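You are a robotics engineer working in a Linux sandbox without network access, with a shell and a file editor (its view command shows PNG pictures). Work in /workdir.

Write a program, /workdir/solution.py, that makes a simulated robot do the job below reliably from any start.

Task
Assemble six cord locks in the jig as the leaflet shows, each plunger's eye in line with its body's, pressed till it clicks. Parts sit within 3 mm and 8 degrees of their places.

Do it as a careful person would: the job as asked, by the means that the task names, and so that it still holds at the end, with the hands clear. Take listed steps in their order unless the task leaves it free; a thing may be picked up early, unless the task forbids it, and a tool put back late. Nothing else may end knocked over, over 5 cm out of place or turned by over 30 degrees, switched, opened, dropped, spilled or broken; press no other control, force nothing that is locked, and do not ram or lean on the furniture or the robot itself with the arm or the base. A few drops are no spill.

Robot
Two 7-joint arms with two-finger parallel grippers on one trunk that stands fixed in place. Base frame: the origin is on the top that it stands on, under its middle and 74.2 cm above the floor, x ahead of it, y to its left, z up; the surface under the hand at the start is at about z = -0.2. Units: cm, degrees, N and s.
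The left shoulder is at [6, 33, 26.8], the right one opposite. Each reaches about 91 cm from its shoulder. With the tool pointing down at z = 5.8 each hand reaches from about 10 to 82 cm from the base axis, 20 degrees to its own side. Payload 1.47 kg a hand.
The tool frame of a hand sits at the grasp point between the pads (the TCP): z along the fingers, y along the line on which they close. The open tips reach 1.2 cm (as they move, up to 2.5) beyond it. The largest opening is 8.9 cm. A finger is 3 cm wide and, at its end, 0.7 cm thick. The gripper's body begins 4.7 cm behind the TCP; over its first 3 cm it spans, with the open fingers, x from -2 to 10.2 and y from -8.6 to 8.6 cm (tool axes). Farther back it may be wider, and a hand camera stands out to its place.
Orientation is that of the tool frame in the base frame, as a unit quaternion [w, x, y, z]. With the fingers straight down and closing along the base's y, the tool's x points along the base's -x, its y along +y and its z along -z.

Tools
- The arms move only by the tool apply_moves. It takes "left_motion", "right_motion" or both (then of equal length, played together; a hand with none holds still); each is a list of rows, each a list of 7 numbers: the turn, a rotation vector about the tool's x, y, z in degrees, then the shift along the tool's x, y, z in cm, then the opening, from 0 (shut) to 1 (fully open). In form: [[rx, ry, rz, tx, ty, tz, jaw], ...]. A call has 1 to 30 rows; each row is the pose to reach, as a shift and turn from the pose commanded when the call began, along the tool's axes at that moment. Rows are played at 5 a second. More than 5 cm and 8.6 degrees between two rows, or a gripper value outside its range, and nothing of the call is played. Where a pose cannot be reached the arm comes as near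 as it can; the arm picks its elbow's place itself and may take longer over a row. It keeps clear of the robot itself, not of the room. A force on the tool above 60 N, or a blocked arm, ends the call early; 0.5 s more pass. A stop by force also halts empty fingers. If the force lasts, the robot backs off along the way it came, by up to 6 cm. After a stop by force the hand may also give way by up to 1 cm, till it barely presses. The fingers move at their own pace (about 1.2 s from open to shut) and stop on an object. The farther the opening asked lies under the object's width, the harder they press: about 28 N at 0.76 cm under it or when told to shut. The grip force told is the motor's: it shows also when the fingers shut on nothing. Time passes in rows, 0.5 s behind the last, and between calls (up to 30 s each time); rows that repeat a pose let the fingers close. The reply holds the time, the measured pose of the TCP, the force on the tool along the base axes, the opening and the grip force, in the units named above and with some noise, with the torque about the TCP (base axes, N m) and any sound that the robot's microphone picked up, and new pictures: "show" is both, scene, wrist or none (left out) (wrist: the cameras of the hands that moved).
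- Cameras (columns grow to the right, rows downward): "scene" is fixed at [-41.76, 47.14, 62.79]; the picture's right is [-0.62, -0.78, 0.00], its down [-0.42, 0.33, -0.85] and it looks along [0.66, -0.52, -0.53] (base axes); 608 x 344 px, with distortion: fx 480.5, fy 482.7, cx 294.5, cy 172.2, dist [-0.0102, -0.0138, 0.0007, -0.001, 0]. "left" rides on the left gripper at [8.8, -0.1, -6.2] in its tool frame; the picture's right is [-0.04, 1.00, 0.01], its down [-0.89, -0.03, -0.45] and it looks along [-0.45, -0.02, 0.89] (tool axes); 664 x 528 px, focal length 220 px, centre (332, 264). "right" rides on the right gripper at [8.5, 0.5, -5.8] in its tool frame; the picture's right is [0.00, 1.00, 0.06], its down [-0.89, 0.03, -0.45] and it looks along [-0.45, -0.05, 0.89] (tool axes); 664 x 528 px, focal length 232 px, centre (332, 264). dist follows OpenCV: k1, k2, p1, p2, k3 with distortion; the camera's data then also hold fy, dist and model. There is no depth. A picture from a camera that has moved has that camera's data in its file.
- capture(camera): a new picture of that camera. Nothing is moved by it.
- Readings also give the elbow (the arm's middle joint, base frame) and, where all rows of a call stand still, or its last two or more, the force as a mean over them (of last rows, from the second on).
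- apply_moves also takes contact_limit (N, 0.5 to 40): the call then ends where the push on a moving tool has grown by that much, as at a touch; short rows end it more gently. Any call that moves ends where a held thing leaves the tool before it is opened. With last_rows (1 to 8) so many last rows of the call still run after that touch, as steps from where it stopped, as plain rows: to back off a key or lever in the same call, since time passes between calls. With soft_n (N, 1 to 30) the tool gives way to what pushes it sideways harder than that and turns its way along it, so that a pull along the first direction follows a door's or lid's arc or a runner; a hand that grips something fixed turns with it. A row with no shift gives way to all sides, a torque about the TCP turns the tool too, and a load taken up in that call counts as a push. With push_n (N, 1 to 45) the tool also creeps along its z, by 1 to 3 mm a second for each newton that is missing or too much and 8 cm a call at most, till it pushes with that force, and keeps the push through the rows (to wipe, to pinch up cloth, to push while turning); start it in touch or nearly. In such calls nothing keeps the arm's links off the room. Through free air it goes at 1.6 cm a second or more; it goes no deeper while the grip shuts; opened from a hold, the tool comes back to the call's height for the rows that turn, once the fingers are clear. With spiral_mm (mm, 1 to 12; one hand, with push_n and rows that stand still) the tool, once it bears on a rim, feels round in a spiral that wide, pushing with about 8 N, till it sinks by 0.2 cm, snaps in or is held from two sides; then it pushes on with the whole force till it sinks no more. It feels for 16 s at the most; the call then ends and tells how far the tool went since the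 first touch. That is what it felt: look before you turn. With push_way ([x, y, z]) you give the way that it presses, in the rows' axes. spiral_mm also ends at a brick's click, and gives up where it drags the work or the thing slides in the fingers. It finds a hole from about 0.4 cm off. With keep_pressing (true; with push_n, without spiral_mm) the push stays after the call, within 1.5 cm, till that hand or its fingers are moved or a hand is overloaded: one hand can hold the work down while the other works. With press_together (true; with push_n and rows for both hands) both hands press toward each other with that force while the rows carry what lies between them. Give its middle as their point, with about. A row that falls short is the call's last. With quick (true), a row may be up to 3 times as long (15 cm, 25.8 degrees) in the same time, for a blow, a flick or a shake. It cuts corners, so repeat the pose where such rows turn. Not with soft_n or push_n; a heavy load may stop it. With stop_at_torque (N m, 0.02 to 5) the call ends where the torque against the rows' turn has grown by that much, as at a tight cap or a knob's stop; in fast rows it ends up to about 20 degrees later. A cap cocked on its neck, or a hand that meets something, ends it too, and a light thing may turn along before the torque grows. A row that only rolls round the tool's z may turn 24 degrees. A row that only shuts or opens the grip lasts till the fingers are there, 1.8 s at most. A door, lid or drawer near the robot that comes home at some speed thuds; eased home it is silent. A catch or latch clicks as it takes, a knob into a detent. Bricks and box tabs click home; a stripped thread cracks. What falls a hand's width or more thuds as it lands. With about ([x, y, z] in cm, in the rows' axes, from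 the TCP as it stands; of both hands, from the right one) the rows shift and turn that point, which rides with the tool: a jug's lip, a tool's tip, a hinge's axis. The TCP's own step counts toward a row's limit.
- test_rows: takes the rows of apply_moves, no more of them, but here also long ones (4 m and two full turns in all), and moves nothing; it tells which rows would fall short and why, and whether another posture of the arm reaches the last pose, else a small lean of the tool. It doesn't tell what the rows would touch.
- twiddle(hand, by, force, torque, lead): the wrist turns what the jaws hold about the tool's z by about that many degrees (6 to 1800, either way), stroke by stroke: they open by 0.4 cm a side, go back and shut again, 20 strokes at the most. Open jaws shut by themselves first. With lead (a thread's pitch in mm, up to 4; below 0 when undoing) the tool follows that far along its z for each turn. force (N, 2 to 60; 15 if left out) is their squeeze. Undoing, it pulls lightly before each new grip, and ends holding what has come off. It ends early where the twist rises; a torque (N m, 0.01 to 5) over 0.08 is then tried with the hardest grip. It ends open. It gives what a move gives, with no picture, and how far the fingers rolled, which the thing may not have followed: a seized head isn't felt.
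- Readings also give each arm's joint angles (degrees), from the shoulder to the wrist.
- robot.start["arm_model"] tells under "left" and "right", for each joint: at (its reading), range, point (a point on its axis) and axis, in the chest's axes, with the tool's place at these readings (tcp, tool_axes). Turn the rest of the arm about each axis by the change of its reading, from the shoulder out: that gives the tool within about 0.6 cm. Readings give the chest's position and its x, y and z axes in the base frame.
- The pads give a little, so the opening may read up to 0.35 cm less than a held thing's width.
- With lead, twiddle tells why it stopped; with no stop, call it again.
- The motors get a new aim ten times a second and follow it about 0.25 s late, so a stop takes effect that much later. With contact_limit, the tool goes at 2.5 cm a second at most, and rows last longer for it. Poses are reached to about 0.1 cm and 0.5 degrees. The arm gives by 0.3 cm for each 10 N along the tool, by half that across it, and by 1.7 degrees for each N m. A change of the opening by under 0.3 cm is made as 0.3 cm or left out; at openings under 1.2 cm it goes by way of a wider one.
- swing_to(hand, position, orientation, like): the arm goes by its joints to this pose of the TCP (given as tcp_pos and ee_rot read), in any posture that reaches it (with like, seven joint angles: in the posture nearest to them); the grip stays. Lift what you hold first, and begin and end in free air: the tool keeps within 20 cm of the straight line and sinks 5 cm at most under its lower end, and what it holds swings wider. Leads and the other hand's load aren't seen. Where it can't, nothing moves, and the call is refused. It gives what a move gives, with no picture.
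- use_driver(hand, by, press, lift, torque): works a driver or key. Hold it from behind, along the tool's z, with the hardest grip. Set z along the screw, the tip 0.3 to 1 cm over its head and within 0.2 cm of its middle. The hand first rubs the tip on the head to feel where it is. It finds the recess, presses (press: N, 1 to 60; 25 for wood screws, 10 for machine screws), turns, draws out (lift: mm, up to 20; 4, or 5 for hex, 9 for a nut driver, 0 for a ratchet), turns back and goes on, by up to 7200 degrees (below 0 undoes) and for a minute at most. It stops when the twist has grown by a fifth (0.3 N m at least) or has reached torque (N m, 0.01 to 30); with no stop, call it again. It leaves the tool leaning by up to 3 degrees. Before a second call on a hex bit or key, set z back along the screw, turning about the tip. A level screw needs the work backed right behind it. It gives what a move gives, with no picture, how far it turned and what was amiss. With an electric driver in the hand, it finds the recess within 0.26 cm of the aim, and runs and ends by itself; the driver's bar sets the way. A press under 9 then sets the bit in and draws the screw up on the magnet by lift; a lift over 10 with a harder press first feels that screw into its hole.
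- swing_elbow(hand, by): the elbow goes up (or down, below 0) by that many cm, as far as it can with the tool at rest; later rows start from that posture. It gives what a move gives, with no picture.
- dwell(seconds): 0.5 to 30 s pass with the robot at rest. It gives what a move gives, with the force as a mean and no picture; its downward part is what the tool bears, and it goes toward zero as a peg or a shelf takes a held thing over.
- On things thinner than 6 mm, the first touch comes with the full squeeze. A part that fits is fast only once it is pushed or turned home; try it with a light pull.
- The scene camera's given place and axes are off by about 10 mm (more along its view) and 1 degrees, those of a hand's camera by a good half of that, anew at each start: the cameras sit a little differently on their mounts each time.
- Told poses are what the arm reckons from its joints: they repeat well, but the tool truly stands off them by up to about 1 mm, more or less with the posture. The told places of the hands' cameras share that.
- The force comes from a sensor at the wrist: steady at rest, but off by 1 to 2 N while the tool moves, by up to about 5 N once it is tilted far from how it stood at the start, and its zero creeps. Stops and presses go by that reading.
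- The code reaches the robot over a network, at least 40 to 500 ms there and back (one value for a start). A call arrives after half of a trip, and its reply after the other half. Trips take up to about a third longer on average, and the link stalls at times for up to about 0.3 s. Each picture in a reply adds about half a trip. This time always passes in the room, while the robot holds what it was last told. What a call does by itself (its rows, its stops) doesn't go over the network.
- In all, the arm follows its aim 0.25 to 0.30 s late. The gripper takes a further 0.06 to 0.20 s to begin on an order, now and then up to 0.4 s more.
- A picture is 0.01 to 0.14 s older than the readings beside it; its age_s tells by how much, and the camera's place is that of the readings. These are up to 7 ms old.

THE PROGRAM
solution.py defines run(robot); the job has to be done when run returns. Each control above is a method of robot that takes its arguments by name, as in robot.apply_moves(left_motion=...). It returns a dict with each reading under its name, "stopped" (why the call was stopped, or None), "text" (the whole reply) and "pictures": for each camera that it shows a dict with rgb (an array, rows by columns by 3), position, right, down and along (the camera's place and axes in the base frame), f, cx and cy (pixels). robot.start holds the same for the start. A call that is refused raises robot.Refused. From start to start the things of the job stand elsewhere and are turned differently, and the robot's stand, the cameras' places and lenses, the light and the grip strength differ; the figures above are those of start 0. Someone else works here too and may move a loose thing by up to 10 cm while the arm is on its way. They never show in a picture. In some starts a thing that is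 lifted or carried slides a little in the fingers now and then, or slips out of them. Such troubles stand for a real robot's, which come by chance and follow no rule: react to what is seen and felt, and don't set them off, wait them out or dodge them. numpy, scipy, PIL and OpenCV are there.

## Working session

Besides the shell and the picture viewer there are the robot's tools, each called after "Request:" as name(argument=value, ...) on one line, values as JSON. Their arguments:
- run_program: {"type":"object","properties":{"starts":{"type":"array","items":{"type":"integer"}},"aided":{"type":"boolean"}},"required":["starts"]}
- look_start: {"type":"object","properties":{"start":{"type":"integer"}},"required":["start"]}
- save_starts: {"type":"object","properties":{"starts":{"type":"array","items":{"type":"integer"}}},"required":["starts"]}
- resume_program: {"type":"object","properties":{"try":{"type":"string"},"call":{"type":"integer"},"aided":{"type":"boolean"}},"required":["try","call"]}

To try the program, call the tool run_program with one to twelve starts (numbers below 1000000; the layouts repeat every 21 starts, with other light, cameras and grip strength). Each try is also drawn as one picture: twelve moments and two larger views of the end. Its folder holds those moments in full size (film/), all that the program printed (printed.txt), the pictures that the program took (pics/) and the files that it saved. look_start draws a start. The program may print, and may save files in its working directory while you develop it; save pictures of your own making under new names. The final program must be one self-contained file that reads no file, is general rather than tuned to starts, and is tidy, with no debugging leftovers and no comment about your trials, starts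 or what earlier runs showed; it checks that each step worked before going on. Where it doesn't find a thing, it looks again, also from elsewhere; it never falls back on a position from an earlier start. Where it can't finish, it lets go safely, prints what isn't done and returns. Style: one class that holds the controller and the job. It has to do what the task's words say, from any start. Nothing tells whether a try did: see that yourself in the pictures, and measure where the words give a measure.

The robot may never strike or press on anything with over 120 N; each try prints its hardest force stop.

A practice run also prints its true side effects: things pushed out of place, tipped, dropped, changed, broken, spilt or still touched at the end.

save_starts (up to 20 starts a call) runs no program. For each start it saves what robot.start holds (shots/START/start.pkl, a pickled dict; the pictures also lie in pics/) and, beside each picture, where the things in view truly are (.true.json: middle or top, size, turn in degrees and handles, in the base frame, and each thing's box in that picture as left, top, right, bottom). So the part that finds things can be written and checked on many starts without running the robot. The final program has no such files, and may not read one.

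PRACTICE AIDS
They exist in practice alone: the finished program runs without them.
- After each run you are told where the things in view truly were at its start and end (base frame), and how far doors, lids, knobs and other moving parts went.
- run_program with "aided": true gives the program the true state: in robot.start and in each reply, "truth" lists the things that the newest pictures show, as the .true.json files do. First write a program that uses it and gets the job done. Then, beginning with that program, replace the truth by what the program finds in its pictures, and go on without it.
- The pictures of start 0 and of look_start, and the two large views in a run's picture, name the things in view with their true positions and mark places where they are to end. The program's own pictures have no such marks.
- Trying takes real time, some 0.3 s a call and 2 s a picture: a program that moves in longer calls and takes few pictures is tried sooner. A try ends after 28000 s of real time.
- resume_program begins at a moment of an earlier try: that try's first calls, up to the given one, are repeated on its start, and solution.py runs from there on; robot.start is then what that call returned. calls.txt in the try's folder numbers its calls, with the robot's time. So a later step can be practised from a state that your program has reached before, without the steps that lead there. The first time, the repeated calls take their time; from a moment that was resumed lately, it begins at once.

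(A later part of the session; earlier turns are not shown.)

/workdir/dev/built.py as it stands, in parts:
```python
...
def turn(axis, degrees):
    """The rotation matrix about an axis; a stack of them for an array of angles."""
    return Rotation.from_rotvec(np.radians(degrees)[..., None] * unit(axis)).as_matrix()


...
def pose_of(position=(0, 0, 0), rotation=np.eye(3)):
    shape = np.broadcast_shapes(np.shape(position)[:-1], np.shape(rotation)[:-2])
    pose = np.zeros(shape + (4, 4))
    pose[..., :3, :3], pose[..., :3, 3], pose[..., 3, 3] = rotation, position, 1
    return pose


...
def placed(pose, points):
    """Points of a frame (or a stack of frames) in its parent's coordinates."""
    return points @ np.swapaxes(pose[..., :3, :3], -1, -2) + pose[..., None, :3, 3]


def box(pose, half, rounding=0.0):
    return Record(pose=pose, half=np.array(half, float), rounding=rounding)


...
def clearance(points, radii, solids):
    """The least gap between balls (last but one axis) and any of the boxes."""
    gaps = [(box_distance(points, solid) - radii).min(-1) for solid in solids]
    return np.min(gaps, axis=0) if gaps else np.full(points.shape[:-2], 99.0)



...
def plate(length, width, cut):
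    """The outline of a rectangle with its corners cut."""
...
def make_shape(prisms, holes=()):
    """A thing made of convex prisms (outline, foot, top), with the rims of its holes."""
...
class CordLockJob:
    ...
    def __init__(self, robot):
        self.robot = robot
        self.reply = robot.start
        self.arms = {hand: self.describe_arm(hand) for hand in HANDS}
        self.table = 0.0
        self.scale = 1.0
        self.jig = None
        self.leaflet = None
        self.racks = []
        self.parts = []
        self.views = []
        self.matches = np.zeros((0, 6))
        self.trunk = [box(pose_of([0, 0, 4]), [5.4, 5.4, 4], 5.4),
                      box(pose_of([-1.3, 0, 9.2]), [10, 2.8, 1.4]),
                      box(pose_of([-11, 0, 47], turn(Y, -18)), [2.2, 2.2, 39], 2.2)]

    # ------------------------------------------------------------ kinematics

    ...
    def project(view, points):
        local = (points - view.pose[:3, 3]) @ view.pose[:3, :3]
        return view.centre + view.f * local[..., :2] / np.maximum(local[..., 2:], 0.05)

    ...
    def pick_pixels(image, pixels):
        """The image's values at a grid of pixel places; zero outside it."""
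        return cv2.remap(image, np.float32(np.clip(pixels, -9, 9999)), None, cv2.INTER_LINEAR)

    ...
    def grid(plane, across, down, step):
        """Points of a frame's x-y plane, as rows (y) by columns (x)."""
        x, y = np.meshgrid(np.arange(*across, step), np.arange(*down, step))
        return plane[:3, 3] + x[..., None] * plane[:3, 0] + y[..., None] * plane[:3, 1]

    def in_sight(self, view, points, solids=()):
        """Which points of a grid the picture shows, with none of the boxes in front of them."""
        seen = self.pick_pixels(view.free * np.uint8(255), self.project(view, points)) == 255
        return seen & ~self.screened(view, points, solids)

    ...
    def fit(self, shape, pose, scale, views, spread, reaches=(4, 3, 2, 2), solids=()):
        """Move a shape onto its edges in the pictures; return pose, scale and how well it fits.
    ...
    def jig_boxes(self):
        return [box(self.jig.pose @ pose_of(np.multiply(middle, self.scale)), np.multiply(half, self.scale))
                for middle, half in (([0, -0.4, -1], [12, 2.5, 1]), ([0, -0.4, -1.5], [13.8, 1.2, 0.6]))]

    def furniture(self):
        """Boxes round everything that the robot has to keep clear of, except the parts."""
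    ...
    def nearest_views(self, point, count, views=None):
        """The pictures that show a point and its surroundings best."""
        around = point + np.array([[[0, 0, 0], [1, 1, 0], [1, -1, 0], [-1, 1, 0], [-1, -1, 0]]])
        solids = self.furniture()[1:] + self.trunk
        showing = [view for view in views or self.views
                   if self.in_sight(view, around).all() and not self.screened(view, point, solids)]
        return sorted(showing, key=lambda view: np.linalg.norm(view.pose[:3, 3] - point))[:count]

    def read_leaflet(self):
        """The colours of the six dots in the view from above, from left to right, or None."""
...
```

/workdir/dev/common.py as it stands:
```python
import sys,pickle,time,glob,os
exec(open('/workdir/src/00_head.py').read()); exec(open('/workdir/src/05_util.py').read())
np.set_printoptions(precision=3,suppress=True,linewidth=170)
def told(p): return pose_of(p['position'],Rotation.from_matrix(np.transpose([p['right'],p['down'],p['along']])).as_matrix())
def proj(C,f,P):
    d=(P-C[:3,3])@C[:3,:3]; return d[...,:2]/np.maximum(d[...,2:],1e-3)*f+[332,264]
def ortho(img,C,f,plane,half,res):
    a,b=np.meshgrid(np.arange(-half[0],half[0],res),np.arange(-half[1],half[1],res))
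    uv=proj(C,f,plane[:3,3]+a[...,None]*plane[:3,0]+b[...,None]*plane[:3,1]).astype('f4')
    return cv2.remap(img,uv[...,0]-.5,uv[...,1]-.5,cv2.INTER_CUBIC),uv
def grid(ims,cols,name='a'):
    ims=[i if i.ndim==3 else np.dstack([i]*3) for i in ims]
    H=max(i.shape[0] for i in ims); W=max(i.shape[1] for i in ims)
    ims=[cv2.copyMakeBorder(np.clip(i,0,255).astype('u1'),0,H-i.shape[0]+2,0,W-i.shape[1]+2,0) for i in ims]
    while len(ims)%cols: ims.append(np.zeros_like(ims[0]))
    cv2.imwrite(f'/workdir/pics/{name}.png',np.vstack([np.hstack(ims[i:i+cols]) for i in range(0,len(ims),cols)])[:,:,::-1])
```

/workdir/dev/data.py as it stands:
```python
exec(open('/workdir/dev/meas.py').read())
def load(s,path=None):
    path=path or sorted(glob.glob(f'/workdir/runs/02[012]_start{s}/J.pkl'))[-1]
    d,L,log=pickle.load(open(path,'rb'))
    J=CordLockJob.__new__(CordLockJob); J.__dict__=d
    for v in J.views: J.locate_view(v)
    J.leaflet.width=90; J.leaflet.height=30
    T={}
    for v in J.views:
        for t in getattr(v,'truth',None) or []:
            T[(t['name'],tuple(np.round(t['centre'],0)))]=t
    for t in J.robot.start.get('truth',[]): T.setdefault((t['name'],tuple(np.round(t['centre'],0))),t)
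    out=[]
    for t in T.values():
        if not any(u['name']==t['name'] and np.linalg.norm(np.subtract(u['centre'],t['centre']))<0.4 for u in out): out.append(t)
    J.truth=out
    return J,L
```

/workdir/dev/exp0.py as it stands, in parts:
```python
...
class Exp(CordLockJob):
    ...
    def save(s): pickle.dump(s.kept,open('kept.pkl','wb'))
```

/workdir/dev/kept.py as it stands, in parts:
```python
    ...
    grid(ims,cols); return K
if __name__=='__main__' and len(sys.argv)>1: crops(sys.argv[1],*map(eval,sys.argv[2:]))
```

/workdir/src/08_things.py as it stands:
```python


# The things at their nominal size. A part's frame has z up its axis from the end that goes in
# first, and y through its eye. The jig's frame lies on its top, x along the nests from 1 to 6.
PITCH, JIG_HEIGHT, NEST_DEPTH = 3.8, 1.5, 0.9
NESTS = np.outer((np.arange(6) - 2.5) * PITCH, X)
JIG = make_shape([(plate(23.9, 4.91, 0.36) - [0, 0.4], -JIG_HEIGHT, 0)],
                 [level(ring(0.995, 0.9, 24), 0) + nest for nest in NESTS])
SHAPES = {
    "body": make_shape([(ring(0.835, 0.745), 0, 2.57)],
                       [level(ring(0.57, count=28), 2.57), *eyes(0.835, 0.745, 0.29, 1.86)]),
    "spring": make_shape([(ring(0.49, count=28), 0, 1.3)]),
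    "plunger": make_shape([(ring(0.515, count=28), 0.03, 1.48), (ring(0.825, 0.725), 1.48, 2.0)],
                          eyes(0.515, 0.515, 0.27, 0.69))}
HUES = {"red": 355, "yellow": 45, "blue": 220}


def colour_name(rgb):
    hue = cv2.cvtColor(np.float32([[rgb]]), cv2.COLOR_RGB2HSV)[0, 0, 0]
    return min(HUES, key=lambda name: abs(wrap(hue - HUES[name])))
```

View /workdir/pics/a.png

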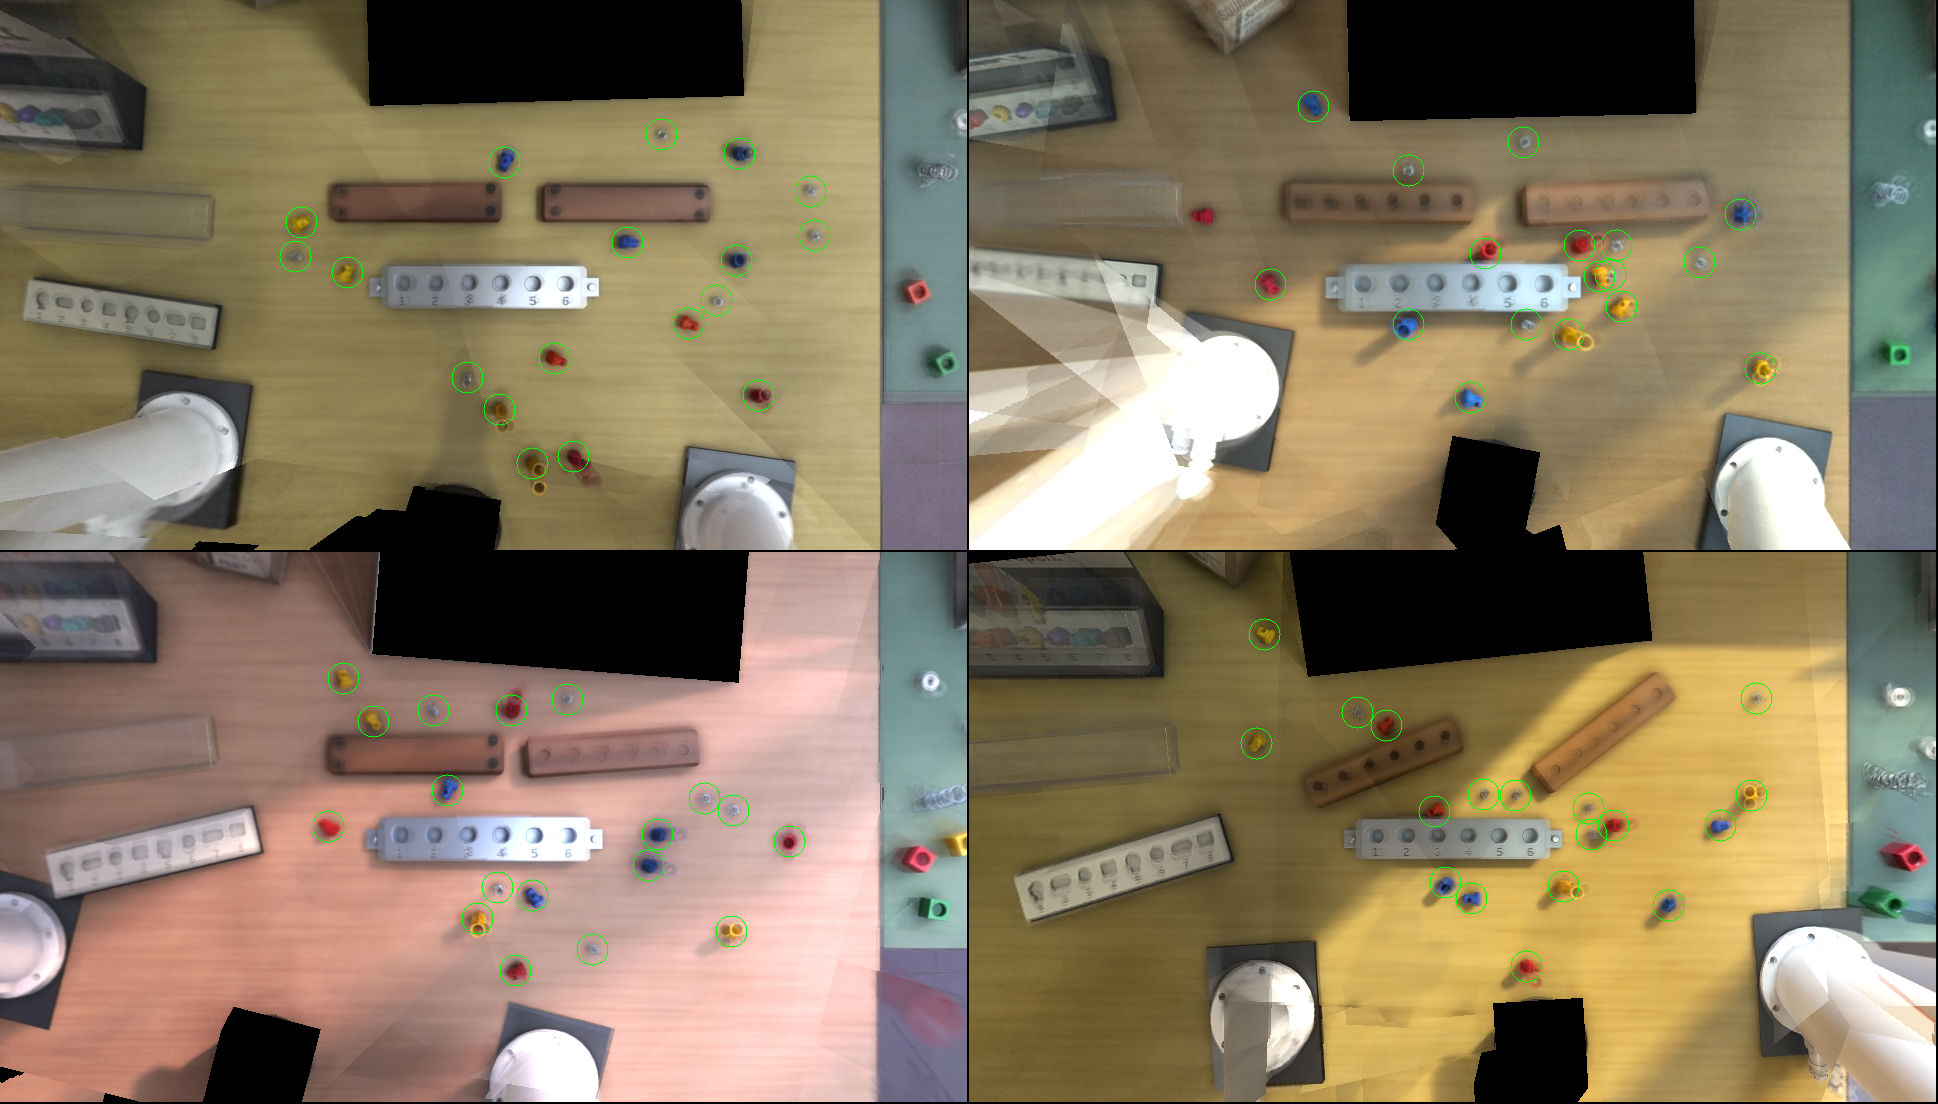

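```bash
cd /workdir && cat > dev/t15.py <<'EOF'
exec(open('/workdir/dev/data.py').read())
import json
seen={}
for f in glob.glob('/workdir/shots/*/pics/*.true.json'):
    d=json.load(open(f)); d=d if isinstance(d,list) else d.get('things',d)
    for t in d: seen.setdefault(t['name'],[]).append((t['size'],t['foot_top_z']))
for k,v in seen.items(): print(k,len(v),v[0])
def warp(J,v,img,plane,x0,y0,st,size,interp=cv2.INTER_LINEAR):
    M=np.linalg.inv(v.pose)@plane
    H=np.array([[v.f,0,v.centre[0]],[0,v.f,v.centre[1]],[0,0,1]])@M[:3,[0,1,3]]@[[st,0,x0],[0,st,y0],[0,0,1]]
    return cv2.warpPerspective(img,H,size,flags=interp|cv2.WARP_INVERSE_MAP)
ims=[]
for s in map(int,sys.argv[1:]):
    J,L=load(s); J.read_leaflet(); t0=time.time()
    st=0.2; hs=np.r_[np.arange(0,5,0.35),np.arange(5,14,0.5)]
    sol=J.furniture()[3:4]+J.trunk
    logs=[cv2.GaussianBlur(np.log(v.rgb+np.float32(15)),None,0.8) for v in J.views]
    C=[]
    for h in hs:
        plane=J.jig.pose@pose_of([0,0,-1.5*J.scale+h],turn(X,180))
        P=J.grid(plane,(-58,58),(-34,32),st).astype('f4'); size=P.shape[1::-1]
        A=np.zeros(P.shape[:2],'f4');B=A.copy();W=A.copy();W2=A.copy()
        for v,lg in zip(J.views,logs):
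            Pc=P[2::5,2::5]
            w=cv2.erode(np.float32(J.in_sight(v,Pc,sol)),np.ones((3,3)))*np.float32(30/np.maximum(25,np.linalg.norm(Pc-v.pose[:3,3],axis=2)))**3
            w=cv2.resize(w,size)
            o=warp(J,v,lg,plane,-58,-34,st,size)
            gx=cv2.Sobel(o,-1,1,0,scale=1/8); gy=cv2.Sobel(o,-1,0,1,scale=1/8)
            one=np.ones((1,3),'f4')
            xx,yy,xy=(cv2.transform(a*b,one) for a,b in((gx,gx),(gy,gy),(gx,gy)))
            n=w/(xx+yy+0.035**2)
            A+=(xx-yy)*n;B+=2*xy*n;W+=w;W2+=w*w
        C.append((np.hypot(A,B)-0.9*np.sqrt(W2))/(W+0.3))
    C=np.array(C); print(time.time()-t0)
    np.save(f'/tmp/C{s}.npy',C)
    best=C.argmax(0); m=C.max(0)
    col=cv2.applyColorMap(np.uint8(np.sqrt(hs[best]/14)*255),cv2.COLORMAP_TURBO)[...,::-1]
    ims.append(col*np.clip((m-0.25)*6,0,1)[...,None]+255*(1-np.clip((m-0.25)*6,0,1))[...,None])
grid(ims,2)
EOF
python3 dev/t15.py 0 9 14 20
```

```text
cord lock body 402 ([1.7, 1.5, 2.5], [-0.5, 2.1])
small spring 336 ([1.0, 1.0, 1.3], [-0.5, 0.8])
loose plunger 348 ([1.7, 1.5, 1.9], [-0.7, 1.1])
spring rack 6 ([21.5, 4.6, 1.5], [-0.5, 1.0])
plunger rack 9 ([20.7, 4.4, 1.4], [-1.0, 3.5])
leaflet 3 ([39.3, 18.0, 24.8], [-0.3, 24.5])
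11.251346111297607
12.991243124008179
11.019047498703003
10.535259008407593
```

View /workdir/pics/a.png

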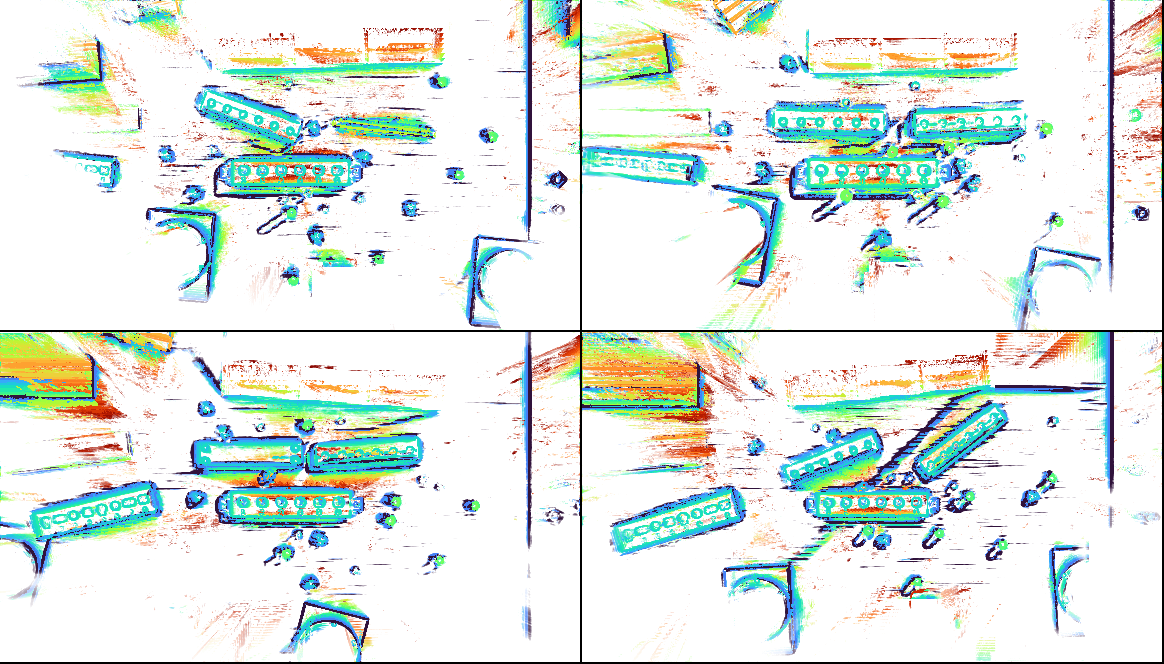

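```bash
cd /workdir && cat > dev/t16.py <<'EOF'
exec(open('/workdir/dev/data.py').read())
ims=[]
for s in range(21):
    J,L=load(s); J.read_leaflet()
    plane=J.jig.pose@pose_of([0,0,-1.5*J.scale],turn(X,180))
    st=0.2
    P=J.grid(plane,(-58,-4),(-44,22),st)
    sol=J.furniture()[3:4]+J.trunk
    tot=0;W=0
    for v in J.views:
        w=J.in_sight(v,P,sol)*(20/np.linalg.norm(P-v.pose[:3,3],axis=2))**6
        tot=tot+J.pick_pixels(v.rgb,J.project(v,P))*w[...,None]; W=W+w
    im=np.clip(1.5*tot/np.maximum(W,1e-9)[...,None],0,255).astype('u1')
    for t in J.truth:
        q=(placed(np.linalg.inv(plane),np.array([t['centre']]))[0,:2]-[-58,-44])/st
        if t['name'] in('cord lock body','small spring','loose plunger'): cv2.circle(im,tuple(np.int32(q)),10,(0,255,0),1)
    for p in placed(np.linalg.inv(plane),L):
        h=-p[2]
        if 1<h<25: cv2.circle(im,tuple(np.int32((p[:2]-[-58,-44])/st)),1,(0,255,255) if h<3 else (255,255,0) if h<7 else (255,0,0) if h<14 else (255,0,255),-1)
    cv2.putText(im,str(s),(240,14),0,.5,(0,255,0))
    ims.append(im)
grid(ims,7)
EOF
python3 dev/t16.py
```

```text
(no output)
```

View /workdir/pics/a.png

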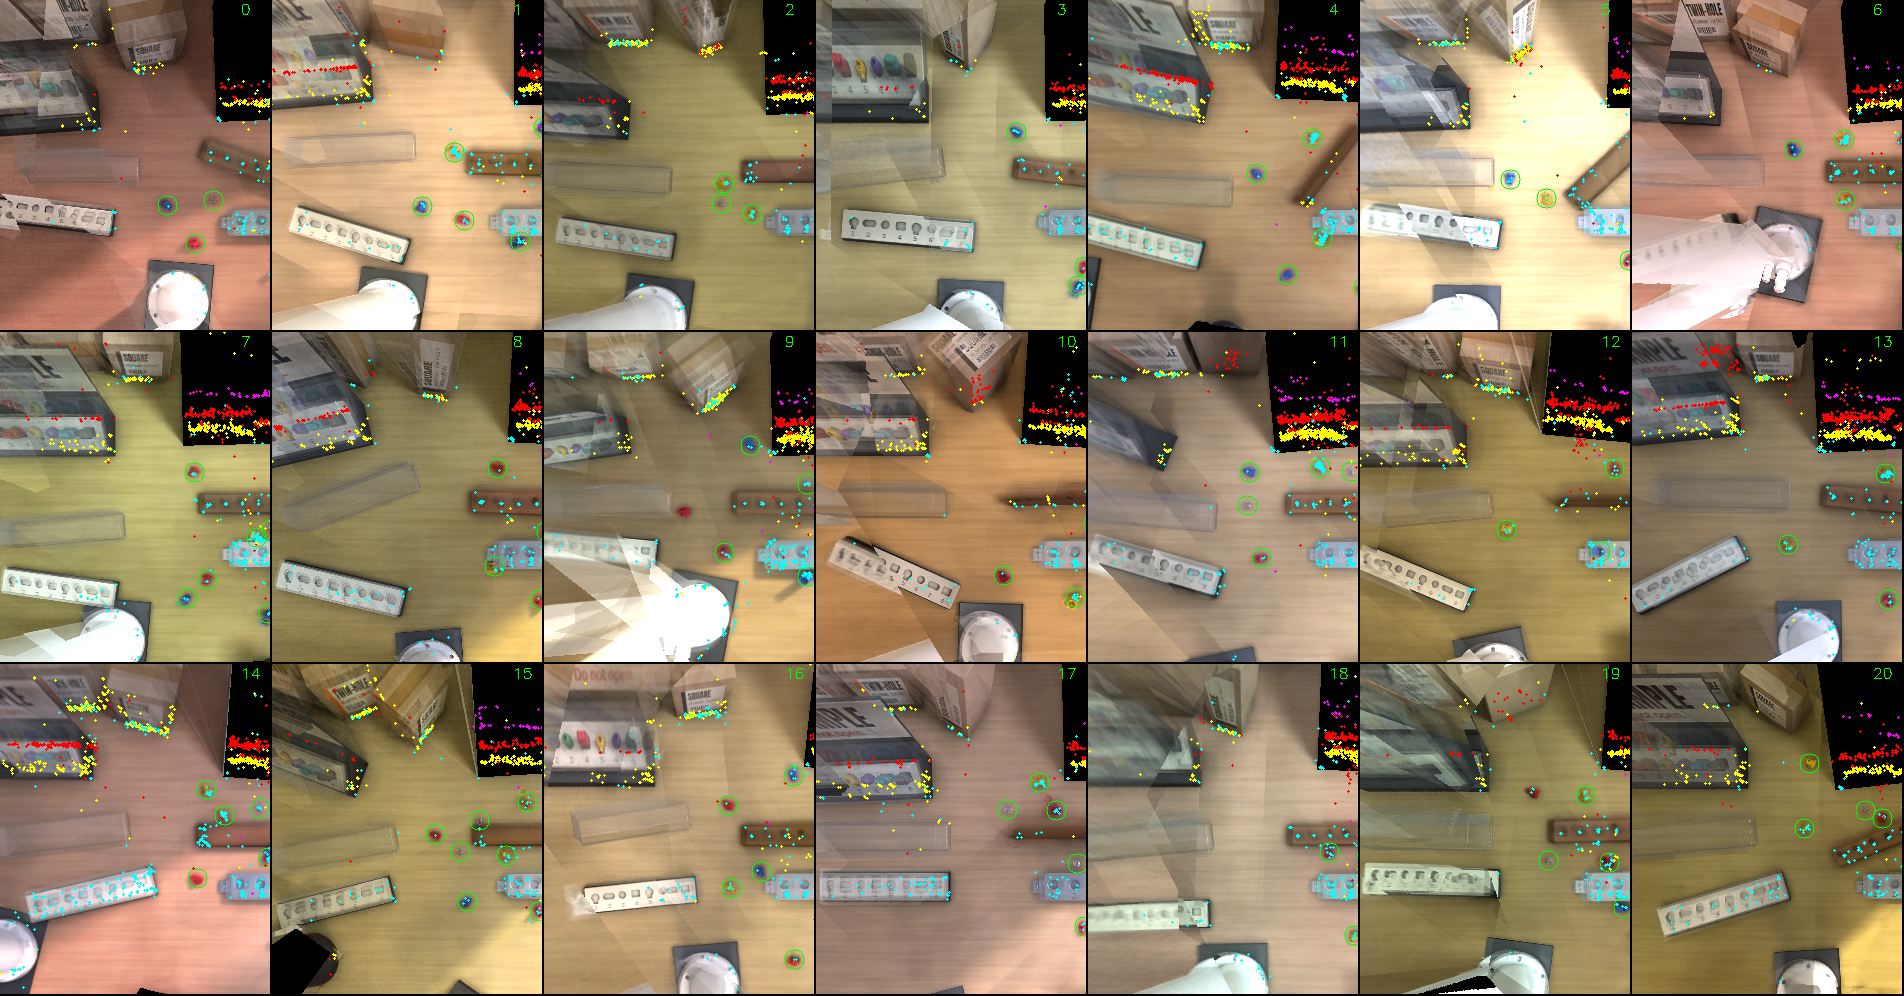

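```bash
cd /workdir && python3 - <<'EOF'
p='/workdir/src/08_things.py'; s=open(p).read()
s=s.replace('SHAPES = {','RACK = (20.7, 4.4, 1.43)\nSHAPES = {')
open(p,'w').write(s)
EOF
cat > src/54_racks.py <<'EOF'

    def edge_map(self, points):
        """How well the pictures agree on an edge at each point of a grid, at twice its normal's angle."""
        total, count = 0, 0.3
        for view in self.views:
            top = np.log(self.pick_pixels(view.rgb, self.project(view, points)) + np.float32(15))
            slope = cv2.Sobel(top, -1, 1, 0) + 1j * cv2.Sobel(top, -1, 0, 1)
            weight = self.weight(view, points, self.trunk)
            total = total + weight * np.sum(slope ** 2, 2) / (np.sum(np.abs(slope) ** 2, 2) + 0.15)
            count = count + weight
        return total / count

    def weight(self, view, points, solids=()):
        """How much a picture counts at the points of a grid."""
        distance = np.linalg.norm(points - view.pose[:3, 3], axis=-1)
        return self.in_sight(view, points, solids) * (25 / np.maximum(distance, 22)) ** 3

    def find_racks(self):
        """Boxes round the two empty racks, which lie flat or stand on an edge."""
        step, centre, guesses = 0.2, 220, []
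        for size in (RACK, np.take(RACK, [0, 2, 1])):
            length, width, height = np.multiply(size, self.scale)
            middle = np.r_[placed(self.jig.pose, np.array([[4, 8, 0]]))[0, :2], self.table + height]
            points = self.grid(pose_of(middle), *[(-centre * step, (centre + 0.5) * step)] * 2, step)
            edges = self.edge_map(points) * (clearance(points[..., None, :] - height * Z, 0, self.jig_boxes()) > 0.1)
            a, b = round(length / 2 / step), round(width / 2 / step - 0.3)
            for yaw in np.arange(0, 180, 1.0):
                turned = cv2.warpAffine(np.float32(np.real(edges * np.exp(-2j * np.radians(yaw)))),
                                        cv2.getRotationMatrix2D((centre, centre), yaw, 1), None)
                along, across = cv2.blur(-turned, (a, 1)), cv2.dilate(cv2.blur(turned, (1, 2 * b - 1)), None)
                sides = np.array([np.roll(along, (i * b, j * (a // 2)), (0, 1)) for i in (1, -1) for j in (1, -1)]
                                 + [np.roll(across, j * a, 1) for j in (1, -1)])
                score = (sides.min(0) + sides.mean(0)) / 2
                for row, column in np.argwhere((score > 0.1) & (score == cv2.dilate(score, np.ones((41, 41))))):
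                    place = middle + turn(Z, yaw) @ [(column - centre) * step, (row - centre) * step, -height / 2]
                    guesses.append((score[row, column],
                                    box(pose_of(place, turn(Z, yaw)), [length / 2, width / 2, height / 2], 0.3)))
        racks = []
        self.dbg = []
        for score, rack in sorted(guesses, key=lambda guess: -guess[0]):
            spine = placed(rack.pose, np.linspace([-1, 0, -0.8], [1, 0, -0.8], 20) * rack.half)
            if len(racks) < 4 and clearance(spine, 0.5, racks + self.jig_boxes()) > 0:
                racks.append(rack)
                self.dbg.append(score)
        return racks
EOF
cat > dev/t17.py <<'EOF'
exec(open('/workdir/dev/data.py').read())
def mosaic(J,h=1.4,st=0.2,xr=(-36,44),yr=(-28,10)):
    plane=J.jig.pose@pose_of([0,0,-1.5*J.scale+h],turn(X,180))
    P=J.grid(plane,xr,yr,st)
    sol=J.furniture()[3:4]+J.trunk
    tot=0;W=0
    for v in J.views:
        w=J.in_sight(v,P,sol)*(20/np.linalg.norm(P-v.pose[:3,3],axis=2))**6
        tot=tot+J.pick_pixels(v.rgb,J.project(v,P))*w[...,None]; W=W+w
    im=np.clip(1.4*tot/np.maximum(W,1e-9)[...,None],0,255).astype('u1')
    return im,lambda p:(placed(np.linalg.inv(plane),np.array(p))[:,:2]-[xr[0],yr[0]])/st
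def one(s):
    J,L=load(s); J.read_leaflet(); t=time.time()
    R=J.find_racks(); t=time.time()-t
    im,px=mosaic(J)
    for i,r in enumerate(R):
        cv2.polylines(im,[np.int32(px(placed(r.pose,np.array([[1,1,1],[1,-1,1],[-1,-1,1],[-1,1,1]])*r.half))*16)],True,(0,255,0) if i<2 else (255,0,0),1,cv2.LINE_AA,4)
    err=[min(np.linalg.norm(r.pose[:3,3]-u['centre']) for r in R[:2]) for u in J.truth if 'rack' in u['name']]
    print(s,np.array(J.dbg),[round(2*r.half[2],1) for r in R[:2]],np.array(err),round(t,1),flush=True)
    cv2.putText(im,str(s),(4,14),0,.5,(0,255,0)); pickle.dump(R[:2],open(f'/tmp/racks{s}.pkl','wb'))
    return im
if __name__=='__main__':
    import multiprocessing as mp
    cv2.setNumThreads(1)
    grid(mp.Pool(2).map(one,range(21)),4)
EOF
OMP_NUM_THREADS=1 python3 dev/t17.py | sed 's/np.float64//g' | sort -n
```

```text
0 [0.518 0.485 0.237 0.223] [(1.4), (4.3)] [] 6.4
1 [0.693 0.69  0.215 0.211] [(1.5), (1.5)] [0.064 0.136] 6.1
2 [0.614 0.612 0.199 0.199] [(1.4), (1.4)] [0.259] 6.3
3 [0.674 0.659 0.226 0.214] [(1.4), (1.4)] [] 7.5
4 [0.541 0.48  0.248 0.224] [(4.2), (1.4)] [0.19] 6.3
5 [0.783 0.733 0.209 0.193] [(1.5), (1.5)] [] 6.5
6 [0.686 0.671 0.22  0.214] [(1.5), (1.5)] [] 7.4
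7 [0.731 0.524 0.204 0.196] [(1.4), (1.4)] [0.085] 6.8
8 [0.609 0.593 0.208 0.202] [(1.5), (1.5)] [] 6.2
9 [0.6   0.51  0.191 0.19 ] [(1.5), (1.5)] [] 6.5
10 [0.55  0.524 0.231 0.216] [(4.6), (1.5)] [0.263] 6.3
11 [0.645 0.551 0.24  0.206] [(1.4), (1.4)] [] 6.9
12 [0.61  0.444 0.216 0.191] [(1.4), (4.4)] [0.197 0.076] 6.2
13 [0.647 0.62  0.261 0.227] [(1.5), (1.5)] [] 7.1
14 [0.702 0.661 0.283 0.196] [(1.4), (1.4)] [] 6.1
15 [0.697 0.538 0.209 0.178] [(1.3), (4.1)] [] 6.0
16 [0.766 0.697 0.248 0.216] [(1.4), (1.4)] [0.23  0.059] 6.1
17 [0.576 0.533 0.209 0.192] [(1.5), (4.6)] [0.257] 5.9
18 [0.71  0.694 0.231 0.223] [(1.4), (1.4)] [0.094 0.116] 5.8
19 [0.629 0.591 0.21  0.195] [(1.5), (1.5)] [] 6.2
20 [0.658 0.576 0.296 0.241] [(1.3), (1.3)] [] 6.3
```

View /workdir/pics/a.png

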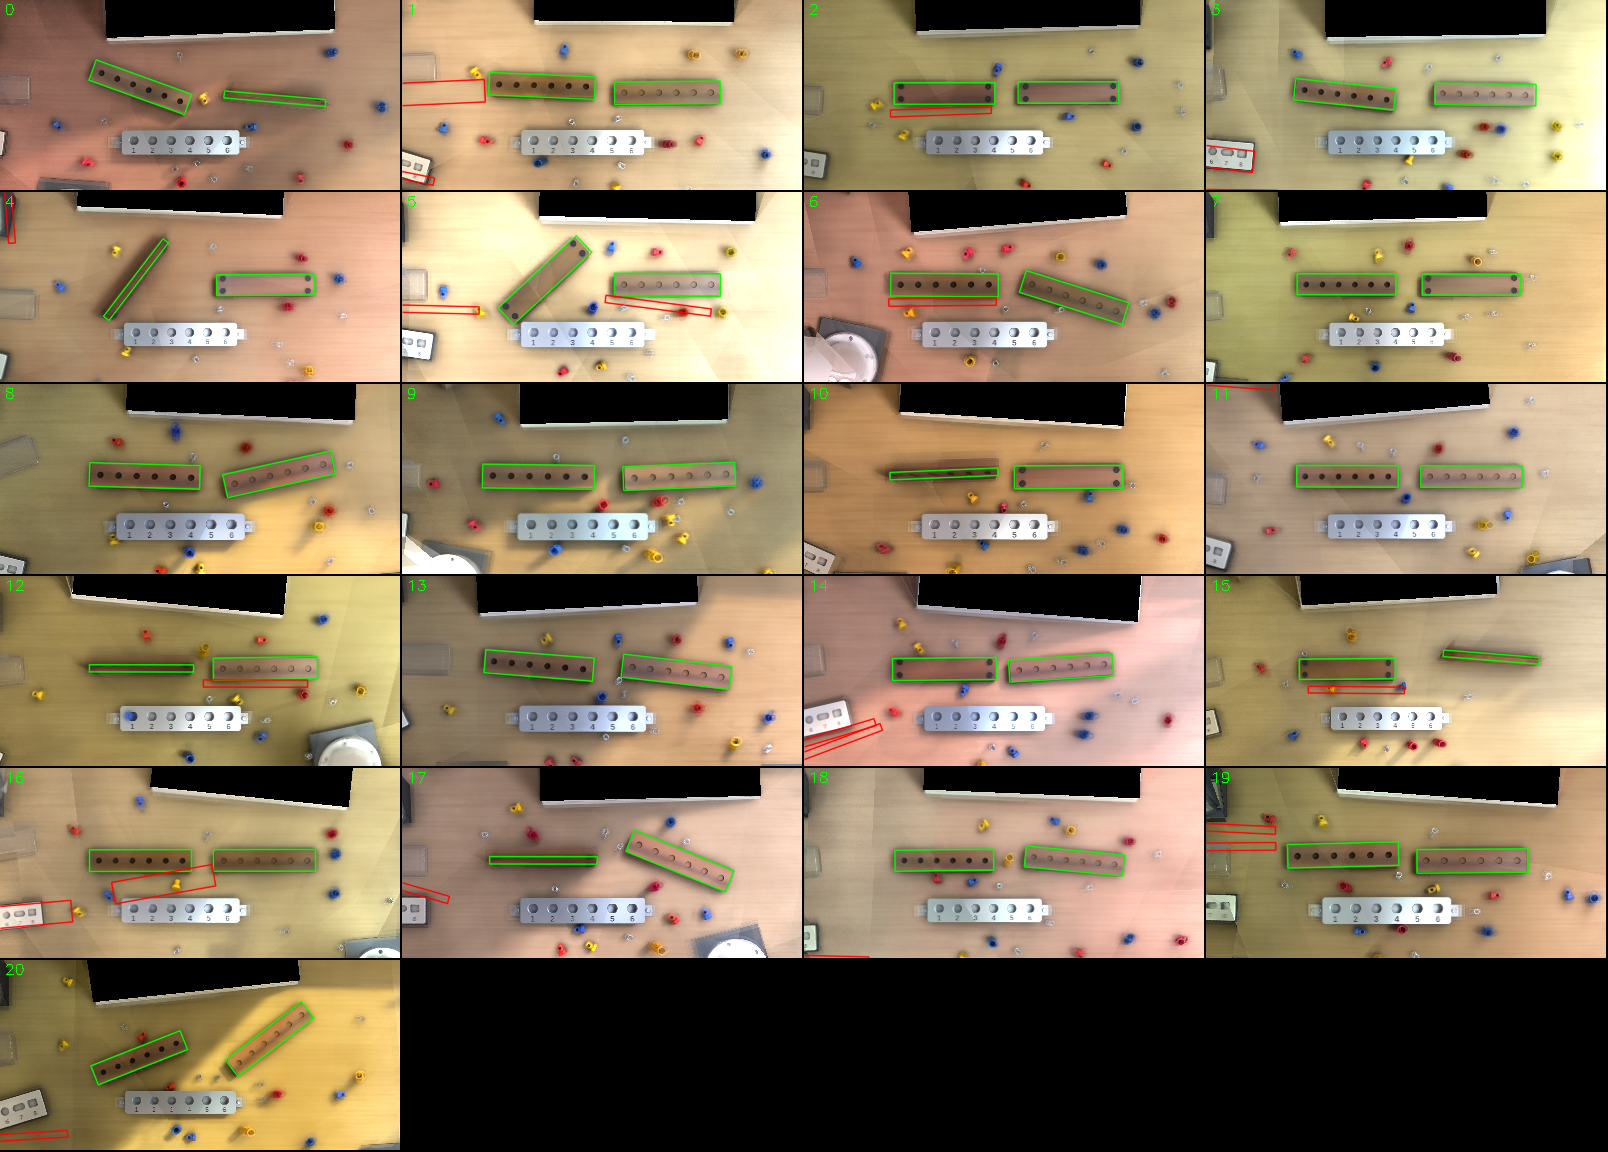

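```bash
cd /workdir && python3 - <<'EOF'
p='/workdir/src/54_racks.py'; s=open(p).read()
s=s[:s.index('        racks = []\n')]+'''        self.racks = []
        for _, rack in sorted(guesses, key=lambda guess: -guess[0]):
            spine = placed(rack.pose, np.linspace([-1, 0, -0.8], [1, 0, -0.8], 20) * rack.half)
            if len(self.racks) < 2 and clearance(spine, 0.5, self.racks + self.jig_boxes()) > 0:
                shape = make_shape([(plate(*2 * rack.half[:2], 0.15), -rack.half[2], rack.half[2])])
                rack.pose = self.fit(shape, rack.pose, 1, self.nearest_views(rack.pose[:3, 3], 12),
                                     (0.2, 0.2, 0, 0, 0, 1, 0), (3, 2))[0]
                self.racks.append(rack)
'''
open(p,'w').write(s)
EOF
cat >> dev/data.py <<'EOF'
def ready(s):
    J,L=load(s); f=f'/workdir/dev/cache/r{s}.pkl'
    if not os.path.exists(f):
        J.order=J.read_leaflet(); J.find_racks(); pickle.dump((J.order,J.leaflet,J.racks),open(f,'wb'))
    J.order,J.leaflet,J.racks=pickle.load(open(f,'rb'))
    return J
def each(f,items=range(21)):
    import multiprocessing as mp
    cv2.setNumThreads(1)
    return mp.Pool(2).map(f,items,1)
KINDS={'cord lock body':'body','small spring':'spring','loose plunger':'plunger'}
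EOF
mkdir -p dev/cache; sed -i '1i import os; os.environ["OMP_NUM_THREADS"]=os.environ["OPENBLAS_NUM_THREADS"]="1"' dev/common.py
sed -i "s/np.set_printoptions(precision=3,suppress=True,linewidth=170)/np.set_printoptions(precision=3,suppress=True,linewidth=170,legacy='1.25')/" dev/common.py
cat > dev/t18.py <<'EOF'
exec(open('/workdir/dev/data.py').read())
def one(s):
    J=ready(s); t=time.time()
    err=[min(np.linalg.norm(r.pose[:3,3]-u['centre']) for r in J.racks) for u in J.truth if 'rack' in u['name']]
    st=0.15
    plane=J.jig.pose@pose_of([0,0,-0.9*J.scale])
    P=J.grid(plane,(-44,54),(-34,34),st)
    M=np.float32([[1,-1,0],[0,1,-1],[-1,0,1],[-.5,-.5,1]])
    ims=[cv2.transform(np.log(v.rgb+np.float32(10)),M) for v in J.views]
    sol=J.furniture()[1:]+J.trunk
    tot=0;W=0
    for v,im in zip(J.views,ims):
        w=J.weight(v,P,sol); o=J.pick_pixels(im,J.project(v,P))
        if (w>0).sum()<100: continue
        o=o-np.median(o[w>np.median(w[w>0])*0.99],axis=0)
        tot=tot+o*w[...,None]; W=W+w
    m=np.float32(tot/(W+0.05)[...,None])
    m=cv2.GaussianBlur(m,None,0.25/st)
    th=np.minimum(m,cv2.morphologyEx(m,cv2.MORPH_TOPHAT,cv2.getStructuringElement(cv2.MORPH_ELLIPSE,(21,21))))
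    np.save(f'/tmp/m{s}.npy',m)
    out=[]
    T=[u for u in J.truth if u['name'] in KINDS]
    for c in range(4):
        a=th[...,c]; pk=np.argwhere((a==cv2.dilate(a,np.ones((11,11))))&(a>0.03))
        good=[];bad=[]
        for r,k in pk:
            p=P[r,k]; u=min(T,key=lambda u:np.linalg.norm(u['centre'][:2]-p[:2])); d=np.linalg.norm(u['centre'][:2]-p[:2])
            if d<0.9:
                if (c==3)==(u['name']=='small spring') and (c==3 or th[r,k,:3].argmax()==c): good.append(a[r,k])
            else: bad.append((round(float(a[r,k]),2),*np.int32(placed(np.linalg.inv(J.jig.pose),p[None])[0,:2])))
        out.append(f"{len(good)} {min(good):.2f} {sorted(b for b in bad if -34<b[1]<43 and abs(b[2])<26)[::-1][:1]}")
    print(s,np.round(err,2),' | '.join(out),round(time.time()-t,1),flush=True)
each(one)
EOF
python3 dev/t18.py | sort -n
```

```text
0 [] 4 0.82 [(0.07, -2, -8)] | 4 1.01 [(0.06, 13, 9)] | 4 1.06 [(0.52, 12, 0)] | 6 0.14 [(0.36, 12, 0)] 6.2
1 [0.05 0.11] 4 0.86 [(0.04, 6, 10)] | 4 0.69 [(0.08, -7, 8)] | 4 0.90 [(0.41, 12, 0)] | 6 0.13 [(0.32, 12, 0)] 5.8
2 [0.21] 4 0.88 [(0.15, 6, -24)] | 4 0.61 [(0.3, 6, -24)] | 4 1.02 [(0.49, -12, 0)] | 6 0.24 [(0.43, -12, 0)] 5.1
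3 [] 5 0.90 [(0.09, 9, 9)] | 4 0.97 [(0.06, 9, 9)] | 4 1.06 [(0.46, 12, 0)] | 6 0.22 [(0.39, 12, 0)] 5.1
4 [0.25] 4 0.78 [(0.05, 25, 7)] | 4 0.97 [(0.04, 29, -8)] | 4 1.07 [(0.5, -11, 0)] | 6 0.20 [(0.39, -11, 0)] 5.3
5 [] 4 0.89 [(0.23, 7, -24)] | 4 1.08 [(0.06, 6, 10)] | 3 1.00 [(1.51, 5, 17)] | 6 0.19 [(1.17, 5, 17)] 5.3
6 [] 3 0.68 [(1.2, -2, 16)] | 4 0.86 [(0.08, -1, 7)] | 4 0.96 [(0.45, 13, 0)] | 6 0.18 [(0.33, 13, 0)] 5.4
7 [0.09] 4 0.87 [(0.26, 12, -23)] | 4 0.49 [(0.05, 26, 10)] | 4 1.18 [(0.51, -11, 0)] | 6 0.22 [(0.46, -11, 0)] 5.7
8 [] 4 0.78 [(0.09, 15, 17)] | 4 0.94 [(0.2, 30, -19)] | 4 1.20 [(0.67, 13, 0)] | 6 0.29 [(0.57, 13, 0)] 5.1
9 [] 3 0.95 [(1.16, -29, 7)] | 4 1.15 [(0.08, 38, -13)] | 4 1.01 [(0.5, 13, 0)] | 6 0.23 [(0.39, 13, 0)] 5.1
10 [0.21] 4 0.76 [(0.11, 24, -19)] | 5 0.71 [(0.07, 27, -17)] | 4 1.11 [(0.56, -13, 0)] | 6 0.27 [(0.46, -13, 0)] 4.8
11 [] 4 0.82 [(0.07, -18, 8)] | 4 0.87 [(0.05, 28, -18)] | 4 0.99 [(0.42, 12, 0)] | 6 0.21 [(0.34, 12, 0)] 4.9
12 [0.21 0.07] 4 0.90 [(0.34, 12, -17)] | 4 0.97 [(0.14, 36, -20)] | 3 1.22 [(0.52, 12, 0)] | 6 0.27 [(0.46, 12, 0)] 5.6
13 [] 5 0.74 [(0.1, 30, -4)] | 4 0.76 [(0.13, 32, -6)] | 4 1.13 [(0.59, 13, 0)] | 6 0.26 [(0.48, 13, 0)] 5.3
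14 [] 4 0.78 [(0.09, 10, 12)] | 4 0.88 [(0.06, 34, -13)] | 4 0.95 [(0.52, -12, 0)] | 6 0.18 [(0.37, -12, 0)] 4.8
15 [] 4 1.24 [(0.12, 13, 11)] | 4 1.32 [(0.15, 13, 11)] | 4 1.20 [(0.46, 11, 0)] | 6 0.17 [(0.38, 11, 0)] 4.9
16 [0.17 0.09] 4 1.00 [(0.19, 29, -21)] | 4 1.31 [(0.19, 32, -21)] | 4 1.15 [(0.44, 12, 0)] | 6 0.18 [(0.37, 12, 0)] 5.6
17 [0.28] 4 0.96 [(0.07, 12, 9)] | 4 0.88 [(0.32, 17, -8)] | 4 1.13 [(0.44, 13, 0)] | 6 0.17 [(0.33, 13, 0)] 5.3
18 [0.06 0.05] 4 0.82 [(0.06, 41, -8)] | 4 0.69 [(0.04, 7, 10)] | 4 0.97 [(0.38, 11, 0)] | 6 0.17 [(0.26, 11, 0)] 5.7
19 [] 3 0.76 [(0.93, -23, 18)] | 5 0.65 [(0.19, 11, -19)] | 4 1.08 [(0.52, -13, 0)] | 6 0.27 [(0.43, -13, 0)] 6.1
20 [] 4 0.89 [(0.24, 10, -17)] | 4 0.67 [(0.1, -18, 21)] | 4 1.39 [(0.77, 11, 0)] | 6 0.23 [(0.66, 11, 0)] 5.1
```

```bash
cd /workdir && cat > dev/t19.py <<'EOF'
exec(open('/workdir/dev/data.py').read())
def one(s):
    J=ready(s); st=0.15
    P=J.grid(J.jig.pose@pose_of([0,0,-0.9*J.scale]),(-44,54),(-34,34),st)
    m=np.load(f'/tmp/m{s}.npy')
    m[clearance((P-0.3*Z)[...,None,:],0,J.jig_boxes())<0.25]=0
    th=np.minimum(m,cv2.morphologyEx(m,cv2.MORPH_TOPHAT,cv2.getStructuringElement(cv2.MORPH_ELLIPSE,(21,21))))
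    T=[u for u in J.truth if u['name'] in KINDS]
    a=th[...,3]; pk=np.argwhere((a==cv2.dilate(a,np.ones((9,9))))&(a>0.03)); good=[];bad=[]
    for r,k in pk:
        p=P[r,k]; u=min(T,key=lambda u:np.linalg.norm(u['centre'][:2]-p[:2])); d=np.linalg.norm(u['centre'][:2]-p[:2])
        if d<0.9:
            if u['name']=='small spring': good.append(a[r,k])
        elif a[r,k]<.8: bad.append((round(float(a[r,k]),2),*np.int32(placed(np.linalg.inv(J.jig.pose),p[None])[0,:2])))
    print(s,np.round(sorted(good),2),sorted(b for b in bad if -34<b[1]<43 and abs(b[2])<26)[::-1][:4],flush=True)
    return cv2.resize(np.dstack([m[::-1,:,3]*600+60,a[::-1]*900,a[::-1]*900]).clip(0,255),None,fx=.7,fy=.7,interpolation=cv2.INTER_AREA)
ims=each(one); grid([ims[i] for i in (0,1,6,12,15,17,18,9,16)],3)
EOF
python3 dev/t19.py | sort -n
```

```text
0 [0.14 0.17 0.19 0.2  0.2  0.22] [(0.19, 13, 0), (0.19, 10, -19), (0.18, 37, -13), (0.16, -15, -9)]
1 [0.13 0.17 0.18 0.19 0.21 0.24] [(0.18, 25, -19), (0.18, 14, 0), (0.17, -1, -23), (0.17, -27, -11)]
2 [0.24 0.26 0.27 0.29 0.29 0.31] [(0.27, 13, 0), (0.22, 24, -19), (0.21, -13, 0), (0.2, -28, -12)]
3 [0.22 0.22 0.24 0.26 0.26 0.27] [(0.25, 13, 0), (0.22, 5, -22), (0.19, 32, -15), (0.19, -33, -11)]
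4 [0.2  0.22 0.22 0.24 0.27 0.28] [(0.2, 13, 0), (0.18, -2, -15), (0.17, 9, -17), (0.16, -29, -20)]
5 [0.19 0.24 0.24 0.24 0.27 0.28] [(0.2, 30, -15), (0.2, 14, 0), (0.19, 23, -14), (0.19, -3, -22)]
6 [0.18 0.21 0.21 0.22 0.23 0.24] [(0.22, 14, 0), (0.18, 32, -11), (0.17, -14, 0), (0.15, -20, 0)]
7 [0.22 0.23 0.25 0.26 0.26 0.27] [(0.25, 13, 0), (0.22, 37, -16), (0.22, 25, -14), (0.22, -2, -20)]
8 [0.29 0.3  0.32 0.32 0.33 0.34] [(0.25, -15, 0), (0.24, 32, -11), (0.24, -32, -12), (0.22, 15, 0)]
9 [0.23 0.27 0.3  0.3  0.32 0.39] [(0.32, 15, 0), (0.24, 33, -15), (0.22, 4, -18), (0.19, -19, -5)]
10 [0.27 0.27 0.27 0.28 0.29 0.32] [(0.27, 14, 0), (0.24, -16, -10), (0.23, -29, -10), (0.22, 36, -12)]
11 [0.21 0.22 0.22 0.23 0.23 0.25] [(0.24, 27, -9), (0.2, 13, 0), (0.16, 12, 1), (0.16, -25, -19)]
12 [0.27 0.28 0.3  0.31 0.34 0.35] [(0.31, 14, 0), (0.26, -14, 0), (0.22, 8, -21), (0.19, 38, -1)]
13 [0.27 0.29 0.31 0.34 0.35 0.37] [(0.36, 38, 1), (0.26, 36, -9), (0.25, 14, 0), (0.19, -16, -9)]
14 [0.18 0.2  0.22 0.22 0.23 0.23] [(0.2, 14, 0), (0.15, 12, -1), (0.15, 3, -20), (0.13, 11, -22)]
15 [0.17 0.21 0.22 0.23 0.24 0.25] [(0.2, -13, 0), (0.17, 13, 0), (0.15, -33, -3), (0.14, 11, -1)]
16 [0.18 0.21 0.23 0.23 0.23 0.25] [(0.26, 13, 0), (0.2, -13, 0), (0.18, 33, -7), (0.17, 34, -22)]
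17 [0.17 0.19 0.19 0.2  0.2  0.21] [(0.19, 14, 0), (0.17, 0, -21), (0.16, 26, -22), (0.16, 19, -24)]
18 [0.17 0.18 0.18 0.18 0.18 0.19] [(0.17, 13, 0), (0.13, 30, -11), (0.12, 31, -23), (0.12, -22, -12)]
19 [0.27 0.27 0.29 0.3  0.3  0.32] [(0.29, 15, 0), (0.26, 5, -24), (0.26, -15, 0), (0.25, -33, -17)]
20 [0.23 0.26 0.28 0.3  0.32 0.37] [(0.29, 13, 0), (0.26, 36, -9), (0.25, -16, -13), (0.22, 9, -19)]
```

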